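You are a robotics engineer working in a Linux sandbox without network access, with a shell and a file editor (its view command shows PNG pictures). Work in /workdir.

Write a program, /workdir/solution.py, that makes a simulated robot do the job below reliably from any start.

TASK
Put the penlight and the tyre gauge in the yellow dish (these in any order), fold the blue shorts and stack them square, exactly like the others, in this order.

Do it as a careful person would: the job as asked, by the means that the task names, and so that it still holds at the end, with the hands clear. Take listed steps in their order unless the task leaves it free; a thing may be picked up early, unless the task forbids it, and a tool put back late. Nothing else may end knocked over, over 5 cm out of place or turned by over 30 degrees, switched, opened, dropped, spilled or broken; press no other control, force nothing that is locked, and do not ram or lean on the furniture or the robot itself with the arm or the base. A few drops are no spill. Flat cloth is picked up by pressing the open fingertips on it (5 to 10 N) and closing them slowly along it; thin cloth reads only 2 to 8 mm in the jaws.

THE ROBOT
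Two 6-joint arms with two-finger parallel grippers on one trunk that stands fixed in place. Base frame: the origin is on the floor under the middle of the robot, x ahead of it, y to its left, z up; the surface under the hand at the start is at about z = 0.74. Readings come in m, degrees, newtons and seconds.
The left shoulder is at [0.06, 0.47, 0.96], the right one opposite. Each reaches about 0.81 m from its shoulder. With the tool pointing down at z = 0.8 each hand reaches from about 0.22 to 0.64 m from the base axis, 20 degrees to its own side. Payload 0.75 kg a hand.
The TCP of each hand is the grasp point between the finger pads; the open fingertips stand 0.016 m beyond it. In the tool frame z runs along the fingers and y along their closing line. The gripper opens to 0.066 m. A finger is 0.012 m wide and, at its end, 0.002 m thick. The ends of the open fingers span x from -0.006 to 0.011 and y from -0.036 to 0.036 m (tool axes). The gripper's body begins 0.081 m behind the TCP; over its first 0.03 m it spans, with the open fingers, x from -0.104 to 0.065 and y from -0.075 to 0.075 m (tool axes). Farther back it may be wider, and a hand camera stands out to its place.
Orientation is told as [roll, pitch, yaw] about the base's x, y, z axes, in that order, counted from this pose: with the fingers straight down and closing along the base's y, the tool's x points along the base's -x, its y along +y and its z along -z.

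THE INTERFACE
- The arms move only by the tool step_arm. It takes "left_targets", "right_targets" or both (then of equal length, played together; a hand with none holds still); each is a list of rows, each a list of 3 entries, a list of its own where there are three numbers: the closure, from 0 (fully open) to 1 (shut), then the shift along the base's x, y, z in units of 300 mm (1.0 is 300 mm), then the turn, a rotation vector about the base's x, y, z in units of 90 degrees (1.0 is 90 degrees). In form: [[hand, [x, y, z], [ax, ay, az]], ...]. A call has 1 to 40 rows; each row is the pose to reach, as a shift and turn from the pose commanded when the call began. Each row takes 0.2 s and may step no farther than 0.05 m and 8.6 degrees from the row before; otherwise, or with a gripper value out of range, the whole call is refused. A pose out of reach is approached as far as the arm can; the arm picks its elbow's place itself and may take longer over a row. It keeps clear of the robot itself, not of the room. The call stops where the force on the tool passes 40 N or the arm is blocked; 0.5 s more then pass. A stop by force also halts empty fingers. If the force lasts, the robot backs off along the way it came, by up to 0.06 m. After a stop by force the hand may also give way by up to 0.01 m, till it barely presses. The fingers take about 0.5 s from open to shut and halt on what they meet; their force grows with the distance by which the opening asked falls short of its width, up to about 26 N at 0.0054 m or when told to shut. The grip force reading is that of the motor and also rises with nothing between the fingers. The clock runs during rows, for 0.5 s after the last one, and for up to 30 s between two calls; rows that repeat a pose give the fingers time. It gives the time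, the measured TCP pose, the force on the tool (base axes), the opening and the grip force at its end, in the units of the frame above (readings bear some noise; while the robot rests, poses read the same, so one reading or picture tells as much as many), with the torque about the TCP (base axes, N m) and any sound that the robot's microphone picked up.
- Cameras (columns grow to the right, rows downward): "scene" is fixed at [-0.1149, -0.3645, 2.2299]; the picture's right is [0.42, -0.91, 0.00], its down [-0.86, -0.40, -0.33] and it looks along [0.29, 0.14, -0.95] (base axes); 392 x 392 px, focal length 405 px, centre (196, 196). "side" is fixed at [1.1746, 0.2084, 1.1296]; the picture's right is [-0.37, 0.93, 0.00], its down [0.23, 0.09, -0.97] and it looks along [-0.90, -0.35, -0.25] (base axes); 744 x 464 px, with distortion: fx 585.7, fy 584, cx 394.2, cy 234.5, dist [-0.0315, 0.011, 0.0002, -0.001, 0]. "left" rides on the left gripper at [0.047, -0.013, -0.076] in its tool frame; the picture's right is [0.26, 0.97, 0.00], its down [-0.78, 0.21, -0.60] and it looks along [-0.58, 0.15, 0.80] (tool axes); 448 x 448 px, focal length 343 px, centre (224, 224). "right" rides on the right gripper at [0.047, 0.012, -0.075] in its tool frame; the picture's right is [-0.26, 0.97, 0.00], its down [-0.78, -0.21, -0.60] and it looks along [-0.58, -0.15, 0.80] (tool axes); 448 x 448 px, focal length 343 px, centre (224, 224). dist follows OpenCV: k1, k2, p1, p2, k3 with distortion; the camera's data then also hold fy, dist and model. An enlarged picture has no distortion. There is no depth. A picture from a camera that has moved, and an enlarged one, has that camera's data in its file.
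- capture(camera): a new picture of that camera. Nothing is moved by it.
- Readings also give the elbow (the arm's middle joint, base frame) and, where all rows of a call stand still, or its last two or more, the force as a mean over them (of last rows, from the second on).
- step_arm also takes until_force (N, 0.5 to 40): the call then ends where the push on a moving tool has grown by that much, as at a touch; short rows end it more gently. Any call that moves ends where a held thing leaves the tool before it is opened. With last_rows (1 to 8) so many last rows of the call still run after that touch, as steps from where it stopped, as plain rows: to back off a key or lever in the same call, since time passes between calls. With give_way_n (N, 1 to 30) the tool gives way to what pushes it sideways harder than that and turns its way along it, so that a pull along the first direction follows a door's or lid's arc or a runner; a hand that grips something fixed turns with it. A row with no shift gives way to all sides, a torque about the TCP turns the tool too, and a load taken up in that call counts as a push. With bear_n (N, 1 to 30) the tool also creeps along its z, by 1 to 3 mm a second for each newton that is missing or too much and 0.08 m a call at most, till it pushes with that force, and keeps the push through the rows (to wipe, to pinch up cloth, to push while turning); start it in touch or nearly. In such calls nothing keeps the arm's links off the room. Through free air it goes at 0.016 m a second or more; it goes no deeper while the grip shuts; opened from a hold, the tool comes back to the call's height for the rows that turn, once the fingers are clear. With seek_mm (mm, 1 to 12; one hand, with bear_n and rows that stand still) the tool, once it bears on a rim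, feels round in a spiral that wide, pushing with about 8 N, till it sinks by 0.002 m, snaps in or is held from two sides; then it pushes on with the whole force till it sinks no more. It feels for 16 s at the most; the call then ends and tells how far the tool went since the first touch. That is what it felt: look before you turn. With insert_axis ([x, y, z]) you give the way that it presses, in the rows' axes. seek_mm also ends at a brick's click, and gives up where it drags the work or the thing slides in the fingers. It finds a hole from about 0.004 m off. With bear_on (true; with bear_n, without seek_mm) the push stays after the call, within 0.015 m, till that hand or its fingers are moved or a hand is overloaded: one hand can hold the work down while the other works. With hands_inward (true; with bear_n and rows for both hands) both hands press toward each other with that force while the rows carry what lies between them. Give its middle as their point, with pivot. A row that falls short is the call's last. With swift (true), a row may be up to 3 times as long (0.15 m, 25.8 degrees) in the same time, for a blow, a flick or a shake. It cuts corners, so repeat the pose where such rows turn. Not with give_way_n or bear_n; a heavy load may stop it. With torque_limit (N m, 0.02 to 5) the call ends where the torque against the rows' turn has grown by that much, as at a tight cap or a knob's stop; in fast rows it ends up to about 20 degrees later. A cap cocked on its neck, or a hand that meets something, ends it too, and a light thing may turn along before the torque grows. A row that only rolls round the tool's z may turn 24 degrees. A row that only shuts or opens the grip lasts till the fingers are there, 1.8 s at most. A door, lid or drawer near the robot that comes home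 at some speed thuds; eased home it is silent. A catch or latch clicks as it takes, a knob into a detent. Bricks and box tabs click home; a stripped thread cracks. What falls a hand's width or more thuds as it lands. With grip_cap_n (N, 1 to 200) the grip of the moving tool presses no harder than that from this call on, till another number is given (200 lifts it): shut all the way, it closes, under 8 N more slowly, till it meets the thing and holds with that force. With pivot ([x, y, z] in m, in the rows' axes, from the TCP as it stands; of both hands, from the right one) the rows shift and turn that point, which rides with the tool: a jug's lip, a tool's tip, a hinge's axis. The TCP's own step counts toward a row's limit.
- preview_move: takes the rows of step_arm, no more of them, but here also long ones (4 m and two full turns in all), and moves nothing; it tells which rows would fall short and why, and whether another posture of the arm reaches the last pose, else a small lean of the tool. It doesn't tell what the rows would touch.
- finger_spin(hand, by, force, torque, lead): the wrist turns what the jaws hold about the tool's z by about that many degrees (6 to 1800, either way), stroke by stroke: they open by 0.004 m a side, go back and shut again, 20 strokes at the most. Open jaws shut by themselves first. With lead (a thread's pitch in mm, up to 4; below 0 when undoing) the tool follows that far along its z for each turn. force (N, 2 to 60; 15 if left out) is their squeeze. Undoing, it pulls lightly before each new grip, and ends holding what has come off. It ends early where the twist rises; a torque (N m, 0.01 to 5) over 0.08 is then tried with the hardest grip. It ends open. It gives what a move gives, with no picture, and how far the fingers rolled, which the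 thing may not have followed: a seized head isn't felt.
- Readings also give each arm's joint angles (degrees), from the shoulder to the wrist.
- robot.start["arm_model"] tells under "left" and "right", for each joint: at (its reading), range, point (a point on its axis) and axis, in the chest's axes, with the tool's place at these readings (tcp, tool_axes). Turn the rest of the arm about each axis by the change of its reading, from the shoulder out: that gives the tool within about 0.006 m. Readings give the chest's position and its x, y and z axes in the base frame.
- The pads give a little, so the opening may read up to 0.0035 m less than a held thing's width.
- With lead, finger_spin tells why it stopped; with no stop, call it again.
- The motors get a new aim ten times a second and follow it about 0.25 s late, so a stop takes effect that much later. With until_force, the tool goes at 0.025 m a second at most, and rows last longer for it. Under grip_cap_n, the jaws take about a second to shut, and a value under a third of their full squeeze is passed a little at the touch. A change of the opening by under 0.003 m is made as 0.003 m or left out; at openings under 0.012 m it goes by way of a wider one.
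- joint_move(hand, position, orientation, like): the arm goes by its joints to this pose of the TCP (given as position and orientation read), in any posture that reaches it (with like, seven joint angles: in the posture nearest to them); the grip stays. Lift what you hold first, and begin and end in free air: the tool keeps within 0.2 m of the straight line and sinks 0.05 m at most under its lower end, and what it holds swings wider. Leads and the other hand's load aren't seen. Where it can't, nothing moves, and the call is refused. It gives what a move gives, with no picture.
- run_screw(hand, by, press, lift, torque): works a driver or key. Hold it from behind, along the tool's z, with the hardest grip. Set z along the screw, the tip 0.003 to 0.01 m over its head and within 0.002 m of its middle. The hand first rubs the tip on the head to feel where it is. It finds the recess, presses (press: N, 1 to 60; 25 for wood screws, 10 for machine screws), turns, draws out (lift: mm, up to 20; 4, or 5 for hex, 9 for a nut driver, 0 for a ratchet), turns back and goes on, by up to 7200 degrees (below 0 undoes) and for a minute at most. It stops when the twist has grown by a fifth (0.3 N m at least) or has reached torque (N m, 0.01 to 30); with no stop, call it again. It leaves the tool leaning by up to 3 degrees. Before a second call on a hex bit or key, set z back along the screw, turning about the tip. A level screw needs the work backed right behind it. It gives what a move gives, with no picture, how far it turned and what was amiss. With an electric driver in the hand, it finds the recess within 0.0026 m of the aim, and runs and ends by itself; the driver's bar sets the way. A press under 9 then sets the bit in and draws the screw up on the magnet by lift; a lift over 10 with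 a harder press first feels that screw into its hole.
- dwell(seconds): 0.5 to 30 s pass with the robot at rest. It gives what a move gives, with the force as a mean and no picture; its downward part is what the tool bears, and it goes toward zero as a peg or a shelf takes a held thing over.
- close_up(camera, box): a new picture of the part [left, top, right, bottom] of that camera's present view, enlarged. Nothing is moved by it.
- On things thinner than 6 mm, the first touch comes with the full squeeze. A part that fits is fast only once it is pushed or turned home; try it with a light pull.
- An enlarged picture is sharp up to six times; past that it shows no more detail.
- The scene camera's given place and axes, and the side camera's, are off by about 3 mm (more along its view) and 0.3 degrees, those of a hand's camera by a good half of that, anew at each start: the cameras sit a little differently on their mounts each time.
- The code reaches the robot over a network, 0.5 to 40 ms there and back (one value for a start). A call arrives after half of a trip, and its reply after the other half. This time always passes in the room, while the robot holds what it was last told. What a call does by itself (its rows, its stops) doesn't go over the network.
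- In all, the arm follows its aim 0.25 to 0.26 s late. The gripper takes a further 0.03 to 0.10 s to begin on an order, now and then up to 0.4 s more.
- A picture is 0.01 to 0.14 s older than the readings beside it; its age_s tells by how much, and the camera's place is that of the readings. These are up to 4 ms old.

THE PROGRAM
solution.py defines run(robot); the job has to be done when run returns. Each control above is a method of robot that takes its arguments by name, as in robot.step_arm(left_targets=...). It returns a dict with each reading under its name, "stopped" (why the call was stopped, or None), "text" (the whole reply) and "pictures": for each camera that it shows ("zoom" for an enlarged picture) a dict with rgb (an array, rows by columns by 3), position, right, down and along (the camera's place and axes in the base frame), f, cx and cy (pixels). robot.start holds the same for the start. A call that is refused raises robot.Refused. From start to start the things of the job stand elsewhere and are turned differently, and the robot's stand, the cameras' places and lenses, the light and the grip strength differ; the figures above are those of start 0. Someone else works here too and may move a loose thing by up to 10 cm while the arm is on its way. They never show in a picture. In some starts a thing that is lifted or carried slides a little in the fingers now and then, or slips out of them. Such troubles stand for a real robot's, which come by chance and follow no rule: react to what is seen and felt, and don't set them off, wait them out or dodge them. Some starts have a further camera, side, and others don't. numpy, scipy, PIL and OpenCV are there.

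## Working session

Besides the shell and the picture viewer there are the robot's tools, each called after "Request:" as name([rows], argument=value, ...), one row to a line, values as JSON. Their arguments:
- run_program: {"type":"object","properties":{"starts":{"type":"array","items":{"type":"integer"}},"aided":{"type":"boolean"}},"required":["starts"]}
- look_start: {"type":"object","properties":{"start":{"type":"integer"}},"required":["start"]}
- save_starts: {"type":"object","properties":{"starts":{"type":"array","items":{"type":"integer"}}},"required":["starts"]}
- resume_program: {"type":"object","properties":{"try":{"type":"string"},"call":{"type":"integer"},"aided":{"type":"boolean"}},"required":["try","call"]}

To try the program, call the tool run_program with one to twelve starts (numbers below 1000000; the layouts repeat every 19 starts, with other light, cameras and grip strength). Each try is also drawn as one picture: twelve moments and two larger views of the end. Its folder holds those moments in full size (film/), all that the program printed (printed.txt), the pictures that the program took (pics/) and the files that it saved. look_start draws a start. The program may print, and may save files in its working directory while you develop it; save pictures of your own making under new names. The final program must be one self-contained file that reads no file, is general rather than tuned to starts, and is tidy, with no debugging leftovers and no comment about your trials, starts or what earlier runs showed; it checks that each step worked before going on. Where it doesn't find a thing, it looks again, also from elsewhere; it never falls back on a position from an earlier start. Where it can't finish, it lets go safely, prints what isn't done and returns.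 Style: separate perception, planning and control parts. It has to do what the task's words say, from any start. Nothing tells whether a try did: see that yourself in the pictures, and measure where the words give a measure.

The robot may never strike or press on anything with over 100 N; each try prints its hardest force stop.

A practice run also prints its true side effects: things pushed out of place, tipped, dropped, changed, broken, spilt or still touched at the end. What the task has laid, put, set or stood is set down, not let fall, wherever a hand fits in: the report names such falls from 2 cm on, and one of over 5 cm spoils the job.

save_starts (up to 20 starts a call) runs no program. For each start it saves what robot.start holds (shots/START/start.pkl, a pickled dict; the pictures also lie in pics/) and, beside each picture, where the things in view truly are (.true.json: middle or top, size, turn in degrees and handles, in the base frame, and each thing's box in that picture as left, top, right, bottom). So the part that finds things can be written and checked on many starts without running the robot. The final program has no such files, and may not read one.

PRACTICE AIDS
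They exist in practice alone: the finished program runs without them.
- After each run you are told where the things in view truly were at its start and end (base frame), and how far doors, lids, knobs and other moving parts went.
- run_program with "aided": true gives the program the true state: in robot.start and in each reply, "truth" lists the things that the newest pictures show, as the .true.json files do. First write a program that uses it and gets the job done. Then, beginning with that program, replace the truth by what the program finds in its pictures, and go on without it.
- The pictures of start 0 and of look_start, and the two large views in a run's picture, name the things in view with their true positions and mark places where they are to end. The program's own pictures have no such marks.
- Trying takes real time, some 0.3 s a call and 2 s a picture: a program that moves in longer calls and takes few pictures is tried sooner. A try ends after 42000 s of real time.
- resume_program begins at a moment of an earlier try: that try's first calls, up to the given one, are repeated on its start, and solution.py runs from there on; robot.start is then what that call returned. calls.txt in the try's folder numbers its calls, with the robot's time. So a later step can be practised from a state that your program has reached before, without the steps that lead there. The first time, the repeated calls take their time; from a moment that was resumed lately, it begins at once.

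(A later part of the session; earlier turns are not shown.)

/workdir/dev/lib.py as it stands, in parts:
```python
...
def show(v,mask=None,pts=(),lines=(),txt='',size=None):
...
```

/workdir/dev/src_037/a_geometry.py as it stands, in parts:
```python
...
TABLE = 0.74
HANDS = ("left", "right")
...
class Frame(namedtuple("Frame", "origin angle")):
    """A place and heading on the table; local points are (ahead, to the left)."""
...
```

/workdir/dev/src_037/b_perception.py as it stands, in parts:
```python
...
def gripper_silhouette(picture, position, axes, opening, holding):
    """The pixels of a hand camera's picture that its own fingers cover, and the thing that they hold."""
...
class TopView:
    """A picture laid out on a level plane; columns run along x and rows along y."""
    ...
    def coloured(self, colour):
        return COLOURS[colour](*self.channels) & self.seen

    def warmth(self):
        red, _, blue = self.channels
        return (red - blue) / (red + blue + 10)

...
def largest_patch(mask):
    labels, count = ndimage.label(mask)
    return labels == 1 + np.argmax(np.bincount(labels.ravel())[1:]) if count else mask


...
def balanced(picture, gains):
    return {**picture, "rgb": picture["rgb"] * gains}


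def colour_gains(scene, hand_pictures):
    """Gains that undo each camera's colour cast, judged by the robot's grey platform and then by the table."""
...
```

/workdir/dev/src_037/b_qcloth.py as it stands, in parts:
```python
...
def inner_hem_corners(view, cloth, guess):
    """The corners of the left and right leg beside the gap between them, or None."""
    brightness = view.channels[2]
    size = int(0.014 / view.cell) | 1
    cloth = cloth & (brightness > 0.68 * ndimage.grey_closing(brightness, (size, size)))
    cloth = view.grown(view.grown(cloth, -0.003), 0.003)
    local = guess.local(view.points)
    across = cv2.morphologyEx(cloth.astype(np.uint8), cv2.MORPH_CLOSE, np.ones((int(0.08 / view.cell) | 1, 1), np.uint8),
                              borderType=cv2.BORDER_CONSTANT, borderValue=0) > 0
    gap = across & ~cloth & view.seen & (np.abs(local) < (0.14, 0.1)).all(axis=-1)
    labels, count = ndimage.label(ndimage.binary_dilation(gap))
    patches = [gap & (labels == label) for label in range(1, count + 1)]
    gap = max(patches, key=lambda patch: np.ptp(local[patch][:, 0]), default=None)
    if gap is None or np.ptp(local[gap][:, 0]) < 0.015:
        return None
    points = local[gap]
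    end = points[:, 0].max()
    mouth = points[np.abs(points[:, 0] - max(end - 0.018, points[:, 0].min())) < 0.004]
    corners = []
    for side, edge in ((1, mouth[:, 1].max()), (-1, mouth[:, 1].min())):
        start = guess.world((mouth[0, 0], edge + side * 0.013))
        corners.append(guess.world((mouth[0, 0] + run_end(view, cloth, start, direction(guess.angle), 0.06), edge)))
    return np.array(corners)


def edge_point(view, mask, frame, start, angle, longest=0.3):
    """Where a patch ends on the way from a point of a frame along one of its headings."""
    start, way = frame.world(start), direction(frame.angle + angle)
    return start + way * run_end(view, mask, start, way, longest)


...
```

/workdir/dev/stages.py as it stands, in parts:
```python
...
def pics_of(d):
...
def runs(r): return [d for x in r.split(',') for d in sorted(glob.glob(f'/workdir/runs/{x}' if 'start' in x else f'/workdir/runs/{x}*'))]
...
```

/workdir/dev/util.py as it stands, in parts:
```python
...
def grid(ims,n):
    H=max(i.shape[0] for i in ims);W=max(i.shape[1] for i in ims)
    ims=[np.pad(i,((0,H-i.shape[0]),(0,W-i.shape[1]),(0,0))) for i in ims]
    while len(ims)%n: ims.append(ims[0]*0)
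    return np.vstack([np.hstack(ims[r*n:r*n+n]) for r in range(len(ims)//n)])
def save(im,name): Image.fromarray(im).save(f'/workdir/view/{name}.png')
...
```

```bash
cd /workdir; cat src/b_perception.py; cat dev/base.py; cat dev/t_hs.py
```

```text
# ----------------------------------------------------------------------------
# Perception
# ----------------------------------------------------------------------------

Table = namedtuple("Table", "near left right front")
Look = namedtuple("Look", "colour height length width")

LOOKS = {
    "penlight": Look("red", 0.018, 0.066, 0.024),
    "tyre gauge": Look("green", 0.016, 0.069, 0.024),
    "dish": Look("yellow", 0.025, 0.150, 0.104),
}
TRAY_HEIGHT = 0.045
PLATFORM_TINT = unit((1.03, 1.0, 0.97))

COLOURS = {
    "blue": lambda red, green, blue: blue - red > 0.16 * (blue + 10),
    "red": lambda red, green, blue: red > 1.65 * np.maximum(green, blue) + 5,
    "green": lambda red, green, blue: green > 1.17 * np.maximum(red, blue) + 3,
    "yellow": lambda red, green, blue: (blue < 0.66 * np.minimum(red, green)) & (green > 0.6 * red) & (red > 80),
}
# Corners of a wedge that encloses a finger, from its inner face in the tool frame.
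FINGER = np.array([(x, y, z) for z, xs, ys in ((0.017, (-0.007, 0.012), (-0.001, 0.004)),
                                               (-0.055, (-0.028, 0.028), (-0.001, 0.028))) for x in xs for y in ys])
HELD_THING = np.array([(x, y, z) for x in (-0.05, 0.05) for y in (-0.015, 0.015) for z in (-0.006, 0.016)])


def project(picture, points):
    """Pixels (column, row) of points in the base frame, and their depths."""
    offset = np.asarray(points, float) - picture["position"]
    depth = offset @ picture["along"]
    scale = picture["f"] / np.maximum(depth, 1e-3)
    return np.stack([picture["cx"] + scale * (offset @ picture["right"]),
                     picture["cy"] + scale * (offset @ picture["down"])], -1), depth


def gripper_silhouette(picture, position, axes, opening, holding):
    """The pixels of a hand camera's picture that its own fingers cover, and the thing that they hold."""
    covered = np.zeros(picture["rgb"].shape[:2], np.uint8)
    for corners in [(FINGER + (0, opening / 2, 0)) * (1, side, 1) for side in (1, -1)] + [HELD_THING] * holding:
        pixels, _ = project(picture, position + corners @ axes.T)
        cv2.fillConvexPoly(covered, cv2.convexHull(pixels.astype(np.int32)), 1)
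    return covered


class TopView:
    """A picture laid out on a level plane; columns run along x and rows along y."""

    def __init__(self, picture, centre, half, z=TABLE, cell=0.002, covered=None):
        self.picture, self.cell, self.z = picture, cell, z
        self.eye = np.asarray(picture["position"])
        self.centre = np.asarray(centre, float)[:2]
        self.origin = self.centre - half
        steps = np.arange(int(2 * half / cell) + 1) * cell
        xs, ys = np.meshgrid(self.origin[0] + steps, self.origin[1] + steps)
        self.points = np.stack([xs, ys], -1)
        pixels, depth = project(picture, np.stack([xs, ys, np.full_like(xs, z)], -1))
        pixels = (pixels - 0.5).astype(np.float32)
        rows, columns = picture["rgb"].shape[:2]
        self.framed = (depth > 0.02) & (pixels >= 0).all(-1) & (pixels <= (columns - 1, rows - 1)).all(-1)
        self.seen = self.framed if covered is None else self.framed & (cv2.remap(covered, pixels, None, cv2.INTER_NEAREST) == 0)
        self.rgb = cv2.remap(picture["rgb"].astype(np.float32), pixels, None, cv2.INTER_LINEAR,
                             borderMode=cv2.BORDER_REPLICATE)
        self.channels = np.moveaxis(cv2.GaussianBlur(self.rgb, (0, 0), 0.8), -1, 0)

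    def world(self, pixels):
        return self.origin + np.asarray(pixels, float) * self.cell

    def pixels(self, points):
        return (np.asarray(points, float)[..., :2] - self.origin) / self.cell

    def sample(self, image, points):
        columns, rows = np.moveaxis(np.clip(np.rint(self.pixels(points)).astype(int), 0, len(image) - 1), -1, 0)
        return image[rows, columns]

    def coloured(self, colour):
        return COLOURS[colour](*self.channels) & self.seen

    def warmth(self):
        red, _, blue = self.channels
        return (red - blue) / (red + blue + 10)

    def within(self, point, radius):
        return np.linalg.norm(self.points - np.asarray(point)[:2], axis=-1) < radius

    def grown(self, mask, margin):
        """The mask, widened by a margin or narrowed by a negative one."""
        if margin < 0:
            return ndimage.distance_transform_edt(mask) * self.cell > -margin
        return ndimage.distance_transform_edt(~mask) * self.cell <= margin if mask.any() else mask

    def area(self, mask):
        return mask.sum() * self.cell ** 2

    def beneath(self, depth):
        """Where the points at this depth under the plane appear."""
        return self.points + (self.eye[:2] - self.points) * depth / (self.eye[2] - self.z + depth)

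    def behind(self, z):
        """What the view's points hide, or show, on the plane at another height."""
        return self.points + (self.points - self.eye[:2]) * (self.z - z) / (self.eye[2] - self.z)

    def top_face(self, mask, height):
        """The silhouette of an upright thing without the sides that the camera sees."""
        return mask & self.sample(mask | ~self.seen, self.beneath(height))

    def box(self, mask):
        """The smallest rectangle round a patch, headed along its length."""
        centre, sides, angle = cv2.minAreaRect(np.argwhere(mask)[:, ::-1].astype(np.float32))
        frame = Frame(self.world(centre), wrapped(angle + (90 if sides[1] > sides[0] else 0), 180))
        return Box(frame, (max(sides) + 1) * self.cell, (min(sides) + 1) * self.cell)


def largest_patch(mask):
    labels, count = ndimage.label(mask)
    return labels == 1 + np.argmax(np.bincount(labels.ravel())[1:]) if count else mask


def likeness(patch, other):
    return (patch & other).sum() / max((patch | other).sum(), 1)


def fit_outline(view, mask, corners, guesses, hidden=None):
    """The frame in which an outline best matches a patch, and the mean distance between their edges."""
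    clear = view.grown(view.seen if hidden is None else view.seen & ~hidden, -3 * view.cell)
    edge = (mask ^ ndimage.binary_erosion(mask)) & clear
    if not edge.any():
        return guesses[0], np.inf
    gaps = ndimage.distance_transform_edt(~edge) * view.cell * np.where(mask, -1, 1) - view.cell / 2
    outline = along_outline(corners)
    middle = outline.mean(axis=0)

    def misfit(pose, shown):
        points = Frame(pose[:2], pose[2] * 500).world(outline[shown] - middle)
        return ndimage.map_coordinates(gaps, view.pixels(points).T[::-1], order=1, mode="nearest")

    def refined(frame):
        for _ in range(3):
            shown = view.sample(clear, frame.world(outline))
            if shown.sum() < 10:
                return frame, np.inf
            guess = np.array([*frame.world(middle), frame.angle / 500])
            fit = optimize.least_squares(lambda pose: np.append(misfit(pose, shown), 0.3 * (pose - guess)), guess,
                                         loss="soft_l1", f_scale=0.003, x_scale=0.01, max_nfev=25)
            frame = Frame(Frame(fit.x[:2], fit.x[2] * 500).world(-middle), wrapped(fit.x[2] * 500))
        return frame, float(np.abs(fit.fun).mean())

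    return min(map(refined, guesses), key=lambda result: result[1])


def usual_tint(view, mask):
    """The usual colour of a patch apart from its brightness, or white if too little of it shows."""
    colours = view.rgb[mask & view.seen & (view.rgb.max(axis=-1) < 245)]
    return unit(np.median(colours, axis=0) if len(colours) > 200 else np.ones(3))


def bare_table(view):
    """What shows of the table's top, and the warmth of its colour."""
    warmth, brightness = view.warmth(), view.channels[0]
    ahead = view.seen & view.within((0.55, 0.0), 0.35) & (warmth > 0.04)
    usual = np.median(warmth[ahead])
    bare = view.seen & (np.abs(warmth - usual) < 0.5 * usual) & (brightness > 0.6 * np.median(brightness[ahead]))
    return largest_patch(view.grown(bare, -0.015)), usual


def table_patch(view):
    """The table's top, with all that stands on it, and the warmth of its colour."""
    bare, warmth = bare_table(view)
    hull = cv2.convexHull(np.argwhere(view.grown(bare, 0.015))[:, ::-1].astype(np.int32))
    return cv2.fillConvexPoly(np.zeros(bare.shape, np.uint8), hull, 1) > 0, warmth


def whole_view(picture):
    return TopView(picture, (0.6, 0.0), 1.1, TABLE + 0.01, 0.004)


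def balanced(picture, gains):
    return {**picture, "rgb": picture["rgb"] * gains}


def colour_gains(scene, hand_pictures):
    """Gains that undo each camera's colour cast, judged by the robot's grey platform and then by the table."""
    view = whole_view(scene)
    gains = {"scene": PLATFORM_TINT / usual_tint(view, (np.abs(view.points - (0.02, 0)) < (0.12, 0.35)).all(axis=-1))}
    view = whole_view(balanced(scene, gains["scene"]))
    bare = bare_table(view)[0]
    for hand, picture in hand_pictures.items():
        seen = whole_view(picture)
        lit = bare & (seen.rgb[..., 0] > 100) & (seen.rgb.max(axis=-1) < 245) & seen.seen
        gains[hand] = usual_tint(view, lit) / usual_tint(seen, lit)
    return gains


def find_thing(view, name, allowed=True):
    """The rectangle round a thing that is known by its colour, or None unless it shows as a whole."""
    look = LOOKS[name]
    mask = view.coloured(look.colour) & allowed
    mask = mask & largest_patch(view.grown(mask, 0.006))
    mask = view.top_face(ndimage.binary_fill_holes(mask), look.height if name == "dish" else 0.0)
    if mask.sum() < 3:
        return None
    box = view.box(mask)
    whole = 0.8 * look.length < box.length < 1.4 * look.length and look.width - 0.012 < box.width < look.width + 0.025
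    return box if whole else None


def refind_dish(view, dish):
    """The dish's frame from the hand that holds a thing over it, or None if it has gone."""
    hidden = view.coloured("red") | ndimage.binary_fill_holes(view.coloured("green"))
    shown = view.seen & ~view.grown(hidden, 0.002)
    yellow = COLOURS["yellow"](*view.channels) & view.framed
    evidence = np.where(yellow, 1.0, -1.0 * shown).astype(np.float32)
    pull = 0.002 * np.linalg.norm(view.points - dish.frame.origin, axis=-1) / view.cell ** 2
    scores = []
    for turn in np.arange(-15, 16, 3.0):
        local = Frame(view.centre, dish.frame.angle + turn).local(view.points)
        inside = (np.abs(local) < (dish.length / 2, dish.width / 2)).all(axis=-1).astype(np.float32)
        score = cv2.filter2D(evidence, -1, inside, borderType=cv2.BORDER_CONSTANT) - pull
        scores.append((score.max(), Frame(view.points.reshape(-1, 2)[np.argmax(score)], dish.frame.angle + turn)))
    score, frame = max(scores, key=lambda entry: entry[0])
    return frame if view.area(yellow) > 0.0006 and score > 0.5 * yellow.sum() - pull.max() / 2 else None


def find_tray(view, table_warmth, on_table, expected=None):
    """The rectangle of the tray's rim, or None."""
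    grey = view.seen & on_table & (view.warmth() < 0.6 * table_warmth)
    core = largest_patch(view.grown(ndimage.binary_fill_holes(view.grown(grey, 0.004)), -0.03))
    if not core.any():
        return None
    rim = view.top_face(view.grown(core, 0.026) | ~on_table, TRAY_HEIGHT) & view.grown(core, 0.03)
    box = view.box(rim)
    if expected:
        hidden = view.grown(~on_table, 0.01) | view.grown(view.coloured("blue"), 0.004)
        guesses = [expected.frame, Frame(box.frame.origin, expected.frame.angle)]
        box = expected._replace(frame=fit_outline(view, rim, rectangle(expected.length, expected.width), guesses, hidden)[0])
    return box if 0.15 < box.width < box.length < 0.4 else None


class Cameras:
    def __init__(self, robot, arms):
        self.robot, self.arms = robot, arms
        self.scene = robot.capture(camera="scene")["pictures"]["scene"]
        self.gains = colour_gains(self.scene, {hand: robot.start["pictures"][hand] for hand in HANDS})

    def picture(self, camera):
        return balanced(self.robot.capture(camera=camera)["pictures"][camera], self.gains[camera])

    def overview(self):
        return whole_view(self.picture("scene"))

    def top_view(self, centre, half, z=TABLE, cell=0.002):
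        """The surroundings of a point, from an enlarged scene picture."""
        middle, depth = project(self.scene, at(centre, z))
        size = np.array(self.scene["rgb"].shape[1::-1])
        reach = min(half * self.scene["f"] / depth, size.min() // 2)
        middle = np.clip(middle, reach, size - reach)
        box = [int(value) for value in (*(middle - reach), *(middle + reach))]
        picture = self.robot.close_up(camera="scene", box=box)["pictures"]["zoom"]
        return TopView(balanced(picture, self.gains["scene"]), centre, half, z, cell)

    def hand_view(self, hand, centre, half, z=TABLE, cell=0.001, holding=False):
        picture, arms = self.picture(hand), self.arms
        covered = gripper_silhouette(picture, arms.position(hand), arms.axes(hand), arms.opening(hand), holding)
        return TopView(picture, centre, half, z, cell, covered)

    def held_patch(self, hand, name):
        """Where a thing shows in the picture of the hand that holds it."""
        picture = cv2.GaussianBlur(self.picture(hand)["rgb"].astype(np.float32), (0, 0), 2)
        return largest_patch(COLOURS[LOOKS[name].colour](*np.moveaxis(picture, -1, 0)))
spy_on('tip_near','inner_hem_corners','measure_strip','cross_fold','measure_pack','measure_overhang','outermost_tip','likeness','plan_drag','plan_push','stacking_place','farthest_tip','waistband_ends','trails_broadly','trailing_corner')
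def mark(cls,name,before=None,after=None):
    f=getattr(cls,name)
    def w(s,*a,**k):
        if before: log('STAGE',before)
        v=f(s,*a,**k)
        if after: log('STAGE',after,_show(v) if isinstance(v,(bool,np.bool_)) else '')
        return v
    setattr(cls,name,w)
mark(Job,'fold_and_stack','room'); mark(Spreader,'take_waistband','corner','hung'); mark(Spreader,'take_corner_from_table','retake','retaken'); mark(Spreader,'take_lowest_corner','tail'); mark(Spreader,'draw_out','trail'); mark(Spreader,'draw_in','drawin'); mark(Spreader,'take_waist_ends','ends','ended')
mark(Folder,'lay_flat','lay'); mark(Folder,'take_centre_line','flat','line')
mark(Folder,'halve',None,'halved'); mark(Folder,'check_pack','packed'); mark(Folder,'lay_on_pile','fetched','stacked'); mark(Job,'return_pile','push','pushed')
mark(Spreader,'take_off_pile','off'); mark(Folder,'lay_again','back','stacked'); mark(Spreader,'put_down','down'); mark(Job,'check_dish','end')
_att=Job.attempt
def attempt(s,step):
    def st():
        try: step()
        except (ValueError,IndexError):
            import traceback; log(traceback.format_exc()); raise
    v=_att(s,st)
    if v: log('SETBACK',v)
    return v
Job.attempt=attempt
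_lo=Folder.correction
def lo(s,pack):
    v=_lo(s,pack); log('   = correction',_show(v))
    if 'side' in s.arms.robot.start['pictures']: s.arms.robot.capture(camera='side')
    return v
Folder.correction=lo
_lp=Workplace.look_at_pile
def lp(s,*a):
    v=_lp(s,*a); log('   = pile',_show(v)); return v
Workplace.look_at_pile=lp
_st=Hands.stretch
def stretch(s,longest,pull=7.5):
    v=_st(s,longest,pull); log('   = span',longest,round(v,3))
    if longest in (0.395,): s.arms.robot.capture(camera='scene')
    return v
Hands.stretch=stretch
main=run
CAP=12500
_pl=Arms._play
def pl(s,*a):
    if time.time()-T0>CAP: raise KeyError('dev cap')
    return _pl(s,*a)
Arms._play=pl
_stack=Job.stack
def stack(s,x):
    _stack(s,x); log('STAGE square')
Job.stack=stack
# t_hs.py RUNS size [only calls] : sequence of hand views at the hems for each attempt, with what was done after each
src=open('/workdir/dev/stages.py').read().split("if __name__")[0]; exec(src)
S=int(sys.argv[2]); only=sys.argv[3:] ; out=[]; W=9
for d in runs(sys.argv[1]):
    L=open(d+'/log.txt').read().split('\n'); rows=[]
    for q in pics_of(d):
        if q['stage']!='flat' or 'inner_hem' not in q['next']: continue
        if q['cam']=='zoom': rows.append([q]); continue
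        rows[-1].append(q)
    for r in rows:
        tag=f"{d[-3:]}:{r[0]['n']}"
        if only and tag not in only: continue
        ims=[]
        for k,q in enumerate(r[1:]):
            i=L.index(q['line']); j=i-1
            while not L[j].startswith('#'): j-=1
            s=q['next'].split('corners')[1].strip(); c=None if s=='None' else np.array(eval(s))
            P=lambda l:np.array(list(map(float,re.search(r'\| r \[([^\]]*)\]',l)[1].split())))
            pos=P(L[j]); seg=[]
            for l in L[i+1:]:
                if 'capture' in l or l.startswith('STAGE'): break
                seg.append(l)
            act=''; tips=None
            sh=[n for n,l in enumerate(seg) if re.search(r'\] (shut<pinch|close_gap<)',l)]
            if sh:
                l=seg[sh[0]-1]; l=l if l.startswith('#') else seg[sh[0]]; y=int(re.search(r' y(-?\d+)',l)[1]); t=int(re.search(r' t(\d+)',l)[1]); p=P(l)[:2]
                tips=[p+0.033*direction(y+90),p-0.033*direction(y+90)]
                o=[re.search(r' o([\d.]+)',l)[1] for l in seg if 'pinch<take_hems' in l]
                act=f"t{t} "+(f"P{float(o[0])*1000:.1f}" if o else 'gap')
            v=TopView(pic(q['file']),pos[:2] if c is None else c.mean(0)+(0.015,0),0.085,TABLE+0.005,0.001)
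            im=show(v,size=S,pts=[c,tips],txt=f"{d[-3:]}#{q['n']} {act}"); cv2.putText(im,str((pos[:2] if c is None else c.mean(0)).round(3)),(2,S-4),0,0.42,(255,255,0),1); ims.append(im)
        out+=ims+[np.full((S,S,3),255,np.uint8)]
save(grid(out,W),'a')
```

```bash
cd /workdir; cat src/d_things.py; cat dev/lib.py; ls runs* 2>/dev/null | head -30; ls
```

```text
# ----------------------------------------------------------------------------
# The job: finding things, and the rigid ones
# ----------------------------------------------------------------------------

class Workplace:
    """The robot at the table, and where things were last seen."""

    def __init__(self, robot):
        self.arms = Arms(robot)
        self.hands = Hands(self.arms)
        self.arms.park()
        self.cameras = Cameras(robot, self.arms)
        self.survey = self.cameras.overview()
        self.top, self.warmth = table_patch(self.survey)
        xs, ys = self.survey.points[self.top].T
        near = np.percentile(xs, 0.2) + 0.005
        self.table = Table(near, left=np.percentile(ys, 99.8), right=np.percentile(ys, 0.2), front=max(near + 0.025, 0.26))
        self.last_seen = {}
        self.tray = None
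        self.pile = None
        self.loose_corner = None

    def on_table(self, view):
        return self.survey.sample(self.top, view.behind(self.survey.z))

    def look_for(self, name):
        """Finds a small thing, first where it was last and then all over the table."""
        patch = largest_patch(self.survey.coloured(LOOKS[name].colour) & self.top)
        hint = self.last_seen.get(name, self.survey.points[patch].mean(axis=0) if patch.any() else None)
        tiles = [(self.table.near + x, self.table.left - y) for x in (0.2, 0.55) for y in (0.3, 0.7, 1.1)]
        looks = [(self.look_from_above, hint, 0.16), (self.look_by_hand, hint, 0.2)] if hint is not None else []
        looks += [(look, tile, 0.3) for look in (self.look_from_above, self.look_by_hand) for tile in tiles]
        for look, centre, half in looks:
            box = look(name, centre, half)
            if box:
                self.last_seen[name] = box.frame.origin
                return box
        raise Setback(f"the {name} is not to be seen")

    def look_from_above(self, name, centre, half):
        self.arms.park()
        view = self.cameras.top_view(centre, half, TABLE + LOOKS[name].height)
        return find_thing(view, name, self.on_table(view))

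    def look_by_hand(self, name, centre, half):
        view = self.view_by_hand(centre, half, TABLE + LOOKS[name].height)
        return find_thing(view, name, self.on_table(view))

    def view_by_hand(self, centre, half, z):
        hand = "left" if centre[1] > 0 else "right"
        position = at((np.clip(centre[0], 0.28, 0.42), centre[1]), TABLE + 0.12 + half)
        self.arms.park([other for other in HANDS if other != hand])
        self.arms.travel({hand: Goal(position, tool_axes(0.0, 18.0, 180.0), 0.0)})
        return self.cameras.hand_view(hand, centre, half, z, half / 150)

    def look_at_tray(self):
        """Finds the tray: where it is expected, or else as the largest grey patch on the left."""
        self.arms.park()
        for search in (self.tray is None, True):
            if search:
                view = self.cameras.overview()
                grey = view.grown(self.top & view.seen & (view.warmth() < 0.6 * self.warmth), -0.04)
                grey = largest_patch(grey & (view.points[..., 1] > self.table.left - 0.6))
                if not grey.any():
                    continue
            centre = view.points[grey].mean(axis=0) if search else self.tray.frame.origin
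            view = self.cameras.top_view(centre, 0.27, TABLE + TRAY_HEIGHT)
            box = find_tray(view, self.warmth, self.on_table(view), self.tray)
            if box:
                self.tray = box
                return box
        raise Setback("the tray is not to be seen")

    def look_at_pile(self, expected=None):
        """Finds the pile: where it is expected, or else as the largest blue patch that is not in the tray."""
        self.arms.park()
        expected = expected or self.pile
        if expected:
            centre = expected.world(PILE_MIDDLE)
        else:
            view = self.cameras.overview()
            patch = largest_patch(view.coloured("blue") & self.top & ~view.within(self.tray.frame.origin, 0.22))
            if view.area(patch) < 0.02:
                raise Setback("the pile is not to be seen")
            centre = view.points[patch].mean(axis=0)
        view = self.cameras.top_view(centre, 0.27, PILE_TOP)
        mask = largest_patch(view.coloured("blue") & view.grown(self.on_table(view), 0.06) & view.within(centre, 0.26))
        face = view.top_face(mask, PILE_TOP - TABLE - 0.01)
        angle = expected.angle if expected else 0.0
        frame, misfit = fit_garment(view, face, FOLDED, (angle - 20, angle, angle + 20))
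        if misfit > 0.02:
            raise Setback("the pile is not to be seen")
        self.pile, self.pile_view, self.pile_mask = frame, view, mask
        return frame

    def ground(self, point):
        return PILE_TOP if self.pile_view.sample(self.pile_mask, point) else TABLE

    def beside_pile(self, view):
        """What shows of the shorts in a scene view; against the pile they do not."""
        pile = self.pile_view.sample(self.pile_view.grown(self.pile_mask, 0.004), view.behind(self.pile_view.z))
        return view.coloured("blue") & ~pile

    def look_at_shorts(self, centre, half=0.33, z=TABLE + 0.01, cell=0.002):
        self.arms.park()
        view = self.cameras.top_view(centre, half, z, cell)
        cloth = largest_patch(self.beside_pile(view) & view.grown(self.on_table(view), 0.01))
        if view.area(cloth) < 0.01:
            raise Setback("the shorts are not where they should be")
        return view, cloth

    def find_shorts(self):
        """The middle of the shorts, wherever they lie on the table."""
        self.arms.park()
        for _ in range(2):
            view = self.cameras.overview()
            cloth = largest_patch(view.grown(self.beside_pile(view) & self.top, -0.01))
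            if view.area(cloth) > 0.004:
                return view.points[cloth].mean(axis=0)
        raise Setback("the shorts are not to be seen")


class Tidier:
    """Puts the small things in the dish and shifts the tray."""

    def __init__(self, workplace):
        self.workplace = workplace
        self.arms, self.hands, self.cameras = workplace.arms, workplace.hands, workplace.cameras

    def put_in_dish(self, name, other):
        """Works on until the thing is seen in the dish; the left hand passes on what the right cannot reach."""
        for _ in range(8):
            thing, dish, neighbour = map(self.workplace.look_for, (name, "dish", other))
            if lies_in(thing, dish):
                return
            hand = picking_hand(thing)
            if thing.frame.origin[0] < PLATFORM_EDGE + 0.055:
                self.hands.push(hand, *raking(thing.frame.origin), tips_first=False)
            elif self.pick_up(hand, name, thing.frame):
                relay = relay_place(self.workplace.table, self.workplace.tray, neighbour)
                if hand == "left":
                    self.set_down(hand, relay)
                else:
                    self.lay_in(name, dish, place_in_dish(dish, neighbour), relay)
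            self.workplace.last_seen[name] = self.arms.position(hand)[:2]
        raise Setback(f"the {name} does not get into the dish")

    def pick_up(self, hand, name, frame):
        ground = self.workplace.ground(frame.origin)
        for _ in range(3):
            self.hands.hover({hand: Pinch(at(frame.origin, ground), frame.angle + 90, 0.052, 45)}, height=0.06, setback=0.025)
            seen = find_thing(self.cameras.hand_view(hand, frame.origin, 0.16, ground + LOOKS[name].height), name)
            if seen is None:
                return False
            moved = distance(seen.frame.origin, frame.origin) > 0.022 or abs(wrapped(seen.frame.angle - frame.angle, 180)) > 12
            frame = seen.frame
            if not moved:
                break
        if not moved and self.hands.lower(hand, at(frame.origin, ground)) < 0.012:
            self.hands.shut([hand])
            if self.hands.holds_thing(hand):
                self.arms.shift({hand: 0.05 * UP}, step=0.025)
                if self.hands.holds_thing(hand):
                    return True
        self.hands.let_go(hand)
        return False

    def carry(self, hand, frame, rise=0.0):
        """Carries the held thing low over the table to a place, and tells whether it is still held."""
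        arms, point = self.arms, at(frame.origin, TABLE + 0.045 + rise)
        axes, cost = pinch_options(hand, point, frame.angle + 90, 0, tilt=tilt_of(arms.axes(hand)))
        axes = arms.orient({hand: point}, {hand: (axes, cost + 0.06 * angle_between(axes, arms.axes(hand)))})[hand]
        goal = Goal(point - FINGERTIP * axes[:, 2], axes)
        points = way_past(self.workplace.tray, arms.aim[hand].position, goal.position)
        poses = poses_along(hand, arms.aim[hand], goal, points, TABLE + 0.05 + rise + FINGERTIP)
        if arms.move(*({hand: pose} for pose in poses)) and self.hands.holds_thing(hand):
            return True
        if self.hands.holds_thing(hand):
            self.hands.lower(hand, at(arms.position(hand), TABLE + 0.004))
        self.hands.let_go(hand)
        return False

    def set_down(self, hand, frame):
        if self.carry(hand, frame):
            self.hands.lower(hand, at(frame.origin, TABLE + 0.003))
            self.hands.let_go(hand, 0.025)

    def carry_to_dish(self, name, frame):
        """Carries the held thing low over the dish; higher over its rim only if it has swung down in the fingers."""
        before = self.cameras.held_patch("right", name)
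        if not self.carry("right", Frame(frame.origin + (0, 0.13), frame.angle)):
            return False
        rise = 0.03 * (likeness(before, self.cameras.held_patch("right", name)) < 0.7)
        self.arms.shift({"right": rise * UP})
        return self.carry("right", frame, rise)

    def lay_in(self, name, dish, offset, relay):
        """Lays the held thing in the dish, or back on the table if the dish has gone."""
        for _ in range(3):
            if not self.carry_to_dish(name, Frame(dish.frame.world(offset), dish.frame.angle)):
                return
            view = self.cameras.hand_view("right", dish.frame.origin, 0.15, TABLE + LOOKS["dish"].height, 0.0015, True)
            frame = refind_dish(view, dish)
            if frame is None:
                break
            along, across = dish.frame.local(frame.origin)
            if abs(along) < 0.045 and abs(across) < 0.02:
                self.hands.lower("right", at(dish.frame.world(offset + (0, across)), TABLE + 0.009))
                return self.hands.let_go("right")
            dish = dish._replace(frame=frame)
        self.set_down("right", relay)

    def slide_tray(self, goal):
        """Slides the tray to a place by one of its walls."""
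        arms, hands = self.arms, self.hands
        for attempt in range(5):
            tray = self.workplace.look_at_tray()
            if distance(tray.frame.origin, goal.origin) < 0.02 + 0.005 * attempt and abs(tray.frame.angle - goal.angle) < 18:
                return
            hold, line = tray_hold(tray, goal)
            wall = at(tray.frame.world(hold), TABLE + TRAY_HEIGHT - 0.018)
            hands.hover({"left": Pinch(wall, tray.frame.angle + line, 0.036 + 0.007 * attempt, 0)}, height=0.06)
            if hands.lower("left", wall) < 0.01:
                hands.shut(["left"])
                if arms.opening("left") > EMPTY:
                    hands.slide("left", at(goal.world(hold) - wall[:2], 0.003), goal.angle - tray.frame.angle)
                    self.workplace.tray = tray._replace(frame=goal)
            hands.let_go("left", 0.025)
        raise Setback("the tray does not slide to its place")

    def slide_pile(self, goal, tolerance):
        """Drags the pile to a place with a fingertip, for as long as that brings it closer."""
        workplace, dish = self.workplace, self.workplace.look_for("dish")
        for _ in range(7):
            offset = pile_offset(workplace.pile, goal)
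            if offset < tolerance:
                return
            self.hands.drag("right", [at(point, PILE_TOP) for point in plan_drag(workplace.pile, goal, dish)])
            if pile_offset(workplace.look_at_pile(goal), goal) > offset - 0.004 and lies_near(workplace.pile, goal, 0.04, 20):
                return
        if not lies_near(workplace.pile, goal, 0.04, 25):
            raise Setback("the pile does not slide to its place")

    def push_stack(self, goal):
        """Pushes the pile by its sides, which leaves what lies on top alone, and learns where they touch the fingers."""
        workplace, dish, play = self.workplace, self.workplace.look_for("dish"), {}
        for _ in range(16):
            push = plan_push(workplace.pile, goal, dish)
            if push is None:
                break
            end = push.start + (push.length + play.get(push.side, -0.008)) * push.way
            reached = self.hands.push(push.hand, at(push.start - PUSH_RUN_UP * push.way, PUSH_HEIGHT), at(end, PUSH_HEIGHT))
            pile = workplace.look_at_pile(Frame(workplace.pile.origin + push.length * push.way, workplace.pile.angle))
            moved = (pile.world(push.hold) - push.start) @ push.way
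            play[push.side] = np.clip((reached[:2] - push.start) @ push.way - moved, -0.02, 0.02)
        if not lies_near(workplace.pile, goal, 0.04, 25):
            raise Setback("the pile does not get back to its place")
import sys,glob,os,json,re; sys.path.insert(0,'/workdir/dev')
from util import load,truth,grid,save,pic
for _f in ['a_geometry','a_plans']+sorted(os.path.basename(x)[:-3] for x in glob.glob('/workdir/src/b_*.py')): exec(open(f'/workdir/src/{_f}.py').read())
np.set_printoptions(precision=3,suppress=True,linewidth=200)
def show(v,mask=None,pts=(),lines=(),txt='',size=None):
    "top view drawn with +x up, +y left"
    im=np.clip(v.rgb*(240/max(np.percentile(v.rgb,98),100)),0,255).astype(np.uint8)*v.seen[...,None].astype(np.uint8)
    if mask is not None: im[mask^ndimage.binary_erosion(mask)]=(255,255,0)
    im=np.ascontiguousarray(im.transpose(1,0,2)[::-1,::-1]); n=len(im); k=(size or n)/n
    if size: im=cv2.resize(im,(size,size),interpolation=cv2.INTER_AREA if k<1 else cv2.INTER_LINEAR)
    px=lambda p:tuple(int(round(k*(n-0.5-c))) for c in v.pixels(p)[::-1])
    C=[(255,0,0),(0,255,0),(255,0,255),(0,255,255),(255,128,0),(255,255,255)]
    for j,p in enumerate(pts):
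        if p is not None:
            for q in np.atleast_2d(p): cv2.circle(im,px(q),3,C[j%6],1)
    for j,l in enumerate(lines): cv2.polylines(im,[np.array([px(p) for p in l])],True,C[j%6],1)
    cv2.putText(im,txt,(2,12),0,0.42,(255,0,0),1); return im
002_start1
003_start1
004_start12
004_start16
004_start2
004_start7
005_start12
006_start12
007_start1
007_start10
007_start12
007_start15
007_start16
007_start2
007_start4
007_start7
007_start8
007_start9
008_start1
008_start12
008_start15
008_start16
008_start2
008_start4
008_start7
008_start9
009_start0
009_start1
009_start12
009_start15
__pycache__
dev
old
pics
runs
shots
solution.py
src
start0
view
```

```bash
cd /workdir; cat dev/stages.py; cat dev/util.py; cat dev/mk.sh dev/final.sh; ls dev; python3 dev/t_hs.py 037 150; nproc
```

```text
# stages.py RUN size stage... : top views of the scene zooms that belong to given stages, one row per start
exec(open('/workdir/dev/lib.py').read())
def pics_of(d):
    "(call number, camera, file) for each picture that the program took"
    L=open(d+'/log.txt').read().split('\n'); fs=[f for f in sorted(glob.glob(d+'/pics/*.png')) if not os.path.basename(f).startswith('000')]
    out=[]; stage='start'; last=''
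    for i,l in enumerate(L):
        if l.startswith('STAGE'): stage=l.split()[1]
        m=re.match(r'#(\d+) (capture|close_up) (\w+)',l)
        if m: out.append(dict(n=int(m[1]),cam='zoom' if m[2]=='close_up' else m[3],stage=stage,file=fs[len(out)],after=last,next=L[i+1],line=l))
        m=re.match(r'#\d+ \[[^\]]*\] (\S+)',l)
        if m: last=m[1]
    return out
def runs(r): return [d for x in r.split(',') for d in sorted(glob.glob(f'/workdir/runs/{x}' if 'start' in x else f'/workdir/runs/{x}*'))]
def zoom_view(p,half=None,z=TABLE+0.005,cell=0.002):
    c=p['position']+(lambda d:d*(z-p['position'][2])/d[2])(p['along']+(p['rgb'].shape[1]/2-p['cx'])/p['f']*p['right']+(p['rgb'].shape[0]/2-p['cy'])/p['f']*p['down'])
    return TopView(p,c[:2],half or 0.33,z,cell)
if __name__=='__main__':
    S=int(sys.argv[2]); ncol=int(sys.argv[3]); ims=[]
    for d in runs(sys.argv[1]):
        P=pics_of(d); row=[]
        for spec in sys.argv[4:]:
            st,cam,k=spec.split(':'); sel=[q for q in P if q['stage']==st and q['cam']==cam]
            try: q=sel[int(k)]
            except IndexError: row.append(np.zeros((S,S,3),np.uint8)); continue
            p=pic(q['file']); t=f"{d.split('start')[1]} {st} #{q['n']}"
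            if cam=='zoom': row.append(show(zoom_view(p),txt=t,size=S))
            else:
                i=cv2.resize(p['rgb'],(S,S),interpolation=cv2.INTER_AREA); i=np.clip(i*(245/max(np.percentile(i,98),120)),0,255).astype(np.uint8); cv2.putText(i,t,(2,12),0,0.42,(255,0,0),1); row.append(i)
        if any(r.any() for r in row): ims+=row
    save(grid(ims,ncol),'a')
import pickle,json,numpy as np,cv2
from PIL import Image
def load(i): return pickle.load(open(f'/workdir/shots/{i}/start.pkl','rb'))
def truth(i,cam='scene'):
    return {t['name']:t for t in json.load(open(f'/workdir/shots/{i}/pics/000_{cam}.true.json'))['things']}
def project(p,P):
    d=np.asarray(P,float)-np.asarray(p['position'])
    z=d@np.asarray(p['along']); x=d@np.asarray(p['right'])/z; y=d@np.asarray(p['down'])/z
    if p.get('dist') is not None:
        k1,k2,p1,p2,k3=p['dist']; r=x*x+y*y; k=1+k1*r+k2*r*r+k3*r**3
        x,y=x*k+2*p1*x*y+p2*(r+2*x*x),y*k+p1*(r+2*y*y)+2*p2*x*y
    return np.stack([p['cx']+p['f']*x,p['cy']+p.get('fy',p['f'])*y],-1)
def ortho(p,x0=0.1,x1=1.1,y0=-1.0,y1=0.8,res=0.004,z=0.74):
    xs=np.arange(x1,x0,-res);ys=np.arange(y1,y0,-res)
    X,Y=np.meshgrid(xs,ys,indexing='ij')
    uv=project(p,np.stack([X,Y,np.full_like(X,z)],-1)).astype(np.float32)-0.5
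    return cv2.remap(p['rgb'],uv[...,0],uv[...,1],cv2.INTER_CUBIC)
def grid(ims,n):
    H=max(i.shape[0] for i in ims);W=max(i.shape[1] for i in ims)
    ims=[np.pad(i,((0,H-i.shape[0]),(0,W-i.shape[1]),(0,0))) for i in ims]
    while len(ims)%n: ims.append(ims[0]*0)
    return np.vstack([np.hstack(ims[r*n:r*n+n]) for r in range(len(ims)//n)])
def save(im,name): Image.fromarray(im).save(f'/workdir/view/{name}.png')
def pic(path):
    p=json.load(open(path[:-4]+'.json')); p={k:(np.array(v) if isinstance(v,list) else v) for k,v in p.items()}
    p['rgb']=np.array(Image.open(path).convert('RGB')); return p
def back(p,uv,z):
    uv=np.asarray(uv,float); d=p['along']+((uv[...,0:1]-p['cx'])/p['f'])*p['right']+((uv[...,1:2]-p['cy'])/p['f'])*p['down']
    return p['position']+d*((z-p['position'][2])/d[...,2:3])
#!/bin/bash
cd /workdir; cat src/a_geometry.py src/a_plans.py src/b_*.py src/c_control.py src/d_*.py src/e_job.py dev/dbg.py dev/ids.py dev/$1 dev/wrap.py > solution.py; python3 -m py_compile solution.py
#!/bin/bash
cd /workdir; cat src/a_geometry.py src/a_plans.py src/b_*.py src/c_control.py src/d_*.py src/e_job.py > solution.py; python3 -m py_compile solution.py
base.py
dbg.py
ds_c.py
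e1.py
e10.py
e11.py
e12.py
e13.py
e14.py
e15.py
e16.py
e17.py
e18.py
e19.py
e2.py
e20.py
e21.py
e22.py
e23.py
e24.py
e24base.py
e25.py
e3.py
e4.py
e5.py
e6.py
e7.py
e8.py
e9.py
ed.py
fake.py
final.sh
ft11.py
ft12.py
ft13.py
ft16.py
ft17.py
ft19.py
ft22.py
ft23.py
ft24.py
ft25.py
ft26.py
ft8.py
ft9.py
ids.py
kin_test.py
lg.sh
lib.py
lib0.py
mark.py
mk.sh
ov.sh
p33.py
piles.pkl
rows.py
show.py
src_031
src_032
src_033
src_034
src_035
src_036
src_037
stages.py
t_209.py
t_att.py
t_band.py
t_band2.py
t_c.py
t_cd.py
t_chain.py
t_corner.py
t_di.py
t_dish.py
t_dish2.py
t_ends.py
t_evid0.py
t_evid1.py
t_evid2.py
t_flat.py
t_hang.py
t_hem.py
t_hint.py
t_hs.py
t_lay.py
t_loop.py
t_loop2.py
t_mid.py
t_neck.py
t_new.py
t_op.py
t_over.py
t_pack2.py
t_pack3.py
t_pack4.py
t_pat.py
t_pat2.py
t_pile.py
t_plan.py
t_push.py
t_push2.py
t_push3.py
t_re.py
t_rounds.py
t_second.py
t_seq.py
t_sharp.py
t_shear.py
t_stack.py
t_stk.py
t_str.py
t_tails.py
t_things.py
t_tow.py
t_tp.py
t_tp2.py
t_tr.py
t_trail.py
t_trail2.py
t_trail3.py
t_tray.py
t_twist.py
t_union.py
t_waist.py
t_wb.py
t_wb2.py
t_wb3.py
t_we.py
t_weak.py
t_wide.py
t_x.py
tips.pkl
util.py
wrap.py
x21.py
2
```

View /workdir/view/a.png

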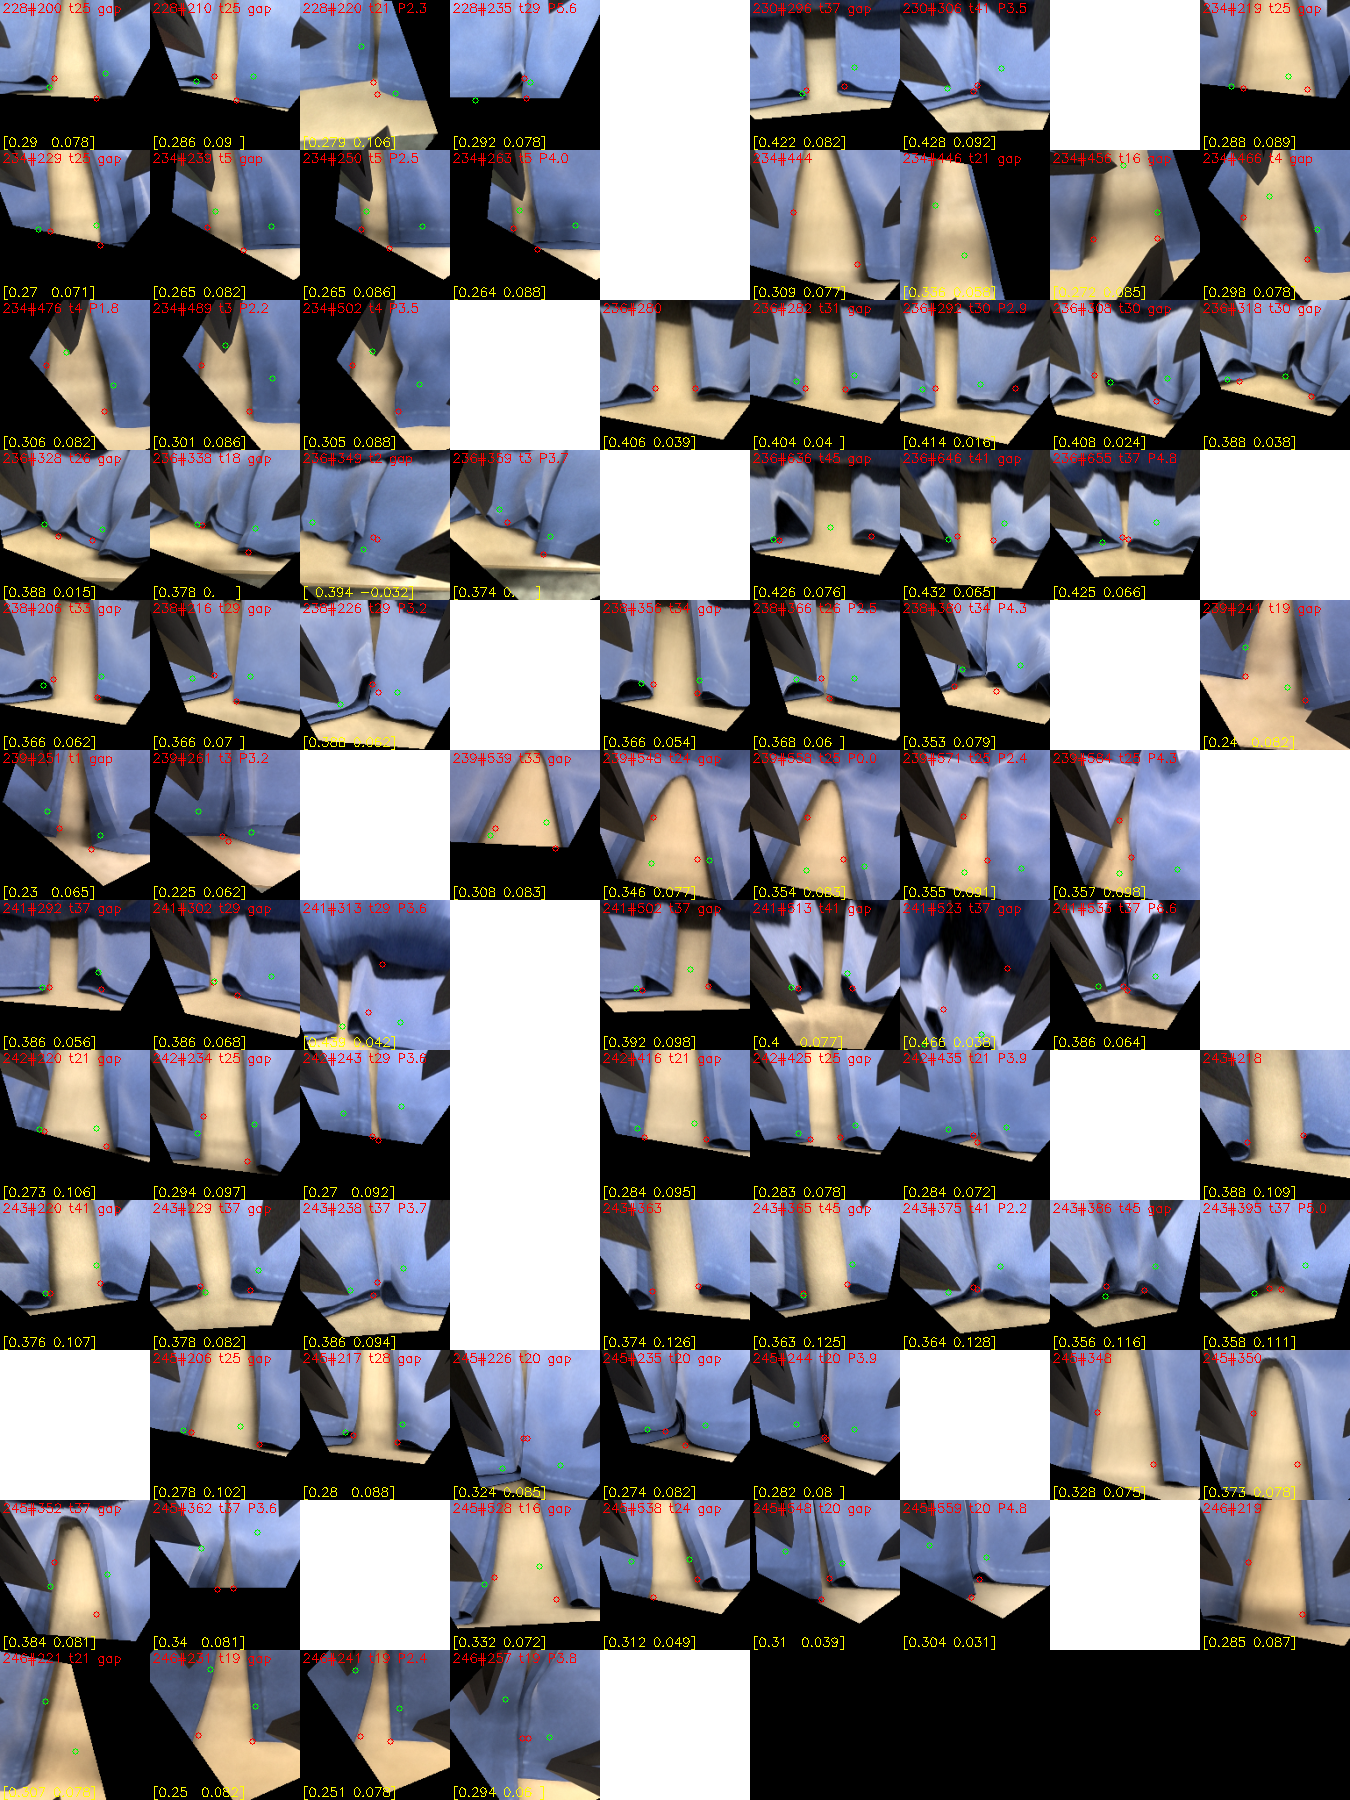

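```bash
cd /workdir; cat dev/ed.py; python3 - <<'E'
s=open('/workdir/src/b_qcloth.py').read()
new='''def refind_hem_corners(view, expected, play):
    """The inner corners of the right and left leg that best explain a hand's view, close to where they are expected."""
    evidence = (view.coloured("blue") - 1.5 * (view.seen & (view.warmth() > 0.04) & (view.channels[0] > 45))) * view.cell ** 2
    pulls = [0.002 * np.linalg.norm(view.points - corner, axis=-1) for corner in expected]
    corners = expected
    for margin in (play, 0.03):
        window = ((view.points > corners.min(axis=0) - margin) & (view.points < corners.max(axis=0) + (0.03, margin))).all(axis=-1)
        to_right = np.cumsum(np.cumsum((evidence * window)[:, ::-1], axis=1)[:, ::-1], axis=0)
        right, left = to_right - pulls[0], to_right[-1] - to_right - pulls[1]
        both = right.max(axis=1)[:, None] + left.max(axis=1) - np.tri(len(left), k=-1)
        rows = np.unravel_index(np.argmax(both), both.shape)
        corners = np.array([view.points[row, np.argmax(score[row])] for row, score in zip(rows, (right, left))])
    return corners


def edge_point('''
s=s.replace('def edge_point(',new,1).replace('''"""The corners of the left and right leg beside''','''"""The corners of the right and left leg beside''').replace('int(0.08 / view.cell) | 1, 1','int(0.13 / view.cell) | 1, 1')
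open('/workdir/src/b_qcloth.py','w').write(s)
E
cat > dev/t_hs2.py <<'E'
# t_hs2.py RUNS size : new hem perception on old sequences
src=open('/workdir/dev/stages.py').read().split("if __name__")[0]; exec(src)
S=int(sys.argv[2]); only=sys.argv[3:] ; out=[]; W=10
for d in runs(sys.argv[1]):
    if only and d[-3:] not in only: continue
    rows=[]; P=pics_of(d)
    G=colour_gains(pic(P[0]['file']),{h:pic(d+f'/pics/000_{h}.png') for h in HANDS})
    for q in P:
        if q['stage']!='flat' or 'inner_hem' not in q['next']: continue
        if q['cam']=='zoom': rows.append([q]); continue
        rows[-1].append(q)
    for r in rows:
        c0=np.array(eval(r[0]['next'].split('corners')[1].strip()))
        v=TopView(balanced(pic(r[0]['file']),G['scene']),(0.48,0.085),0.33,TABLE+0.005,0.002)
        cl=largest_patch(v.coloured('blue')&(v.points[...,1]>-0.24))
        c=inner_hem_corners(v,cl,Frame(np.array([c0[:,0].mean(),0.085]),180.0))
        v=TopView(v.picture,c.mean(0)+(0.015,0),0.085,TABLE+0.005,0.001)
        out.append(show(v,size=S,pts=[c,c0],txt=f"{d[-3:]}#{r[0]['n']} SCENE"))
        for k,q in enumerate(r[1:]):
            p=balanced(pic(q['file']),G['right'])
            R=np.array([p['right'],p['down'],p['along']]).T@np.array([[-0.26,0.97,0],[-0.78,-0.21,-0.6],[-0.58,-0.15,0.8]])
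            cov=gripper_silhouette(p,p['position']-R@(0.047,0.012,-0.075),R,0.066,False)
            v=TopView(p,c.mean(0),0.12,TABLE+0.005,0.001,cov); e=c
            c=refind_hem_corners(v,c,0.04 if k else 0.06)
            v=TopView(p,c.mean(0)+(0.015,0),0.085,TABLE+0.005,0.001,cov)
            out.append(show(v,size=S,pts=[c,e],txt=f"{d[-3:]}#{q['n']}"))
save(grid(out,W),'a')
E
python3 dev/t_hs2.py 037 150
```

```text
def sub(path,a,b,cnt=1):
    path='/workdir/src/'+path; s=open(path).read(); assert a in s,(path,a[:60]); open(path,'w').write(s.replace(a,b) if cnt==0 else s.replace(a,b,cnt))
def between(path,a,b,new):
    path='/workdir/src/'+path; s=open(path).read(); i=s.index(a); j=s.index(b,i+1) if b else len(s); open(path,'w').write(s[:i]+new+s[j:])
```

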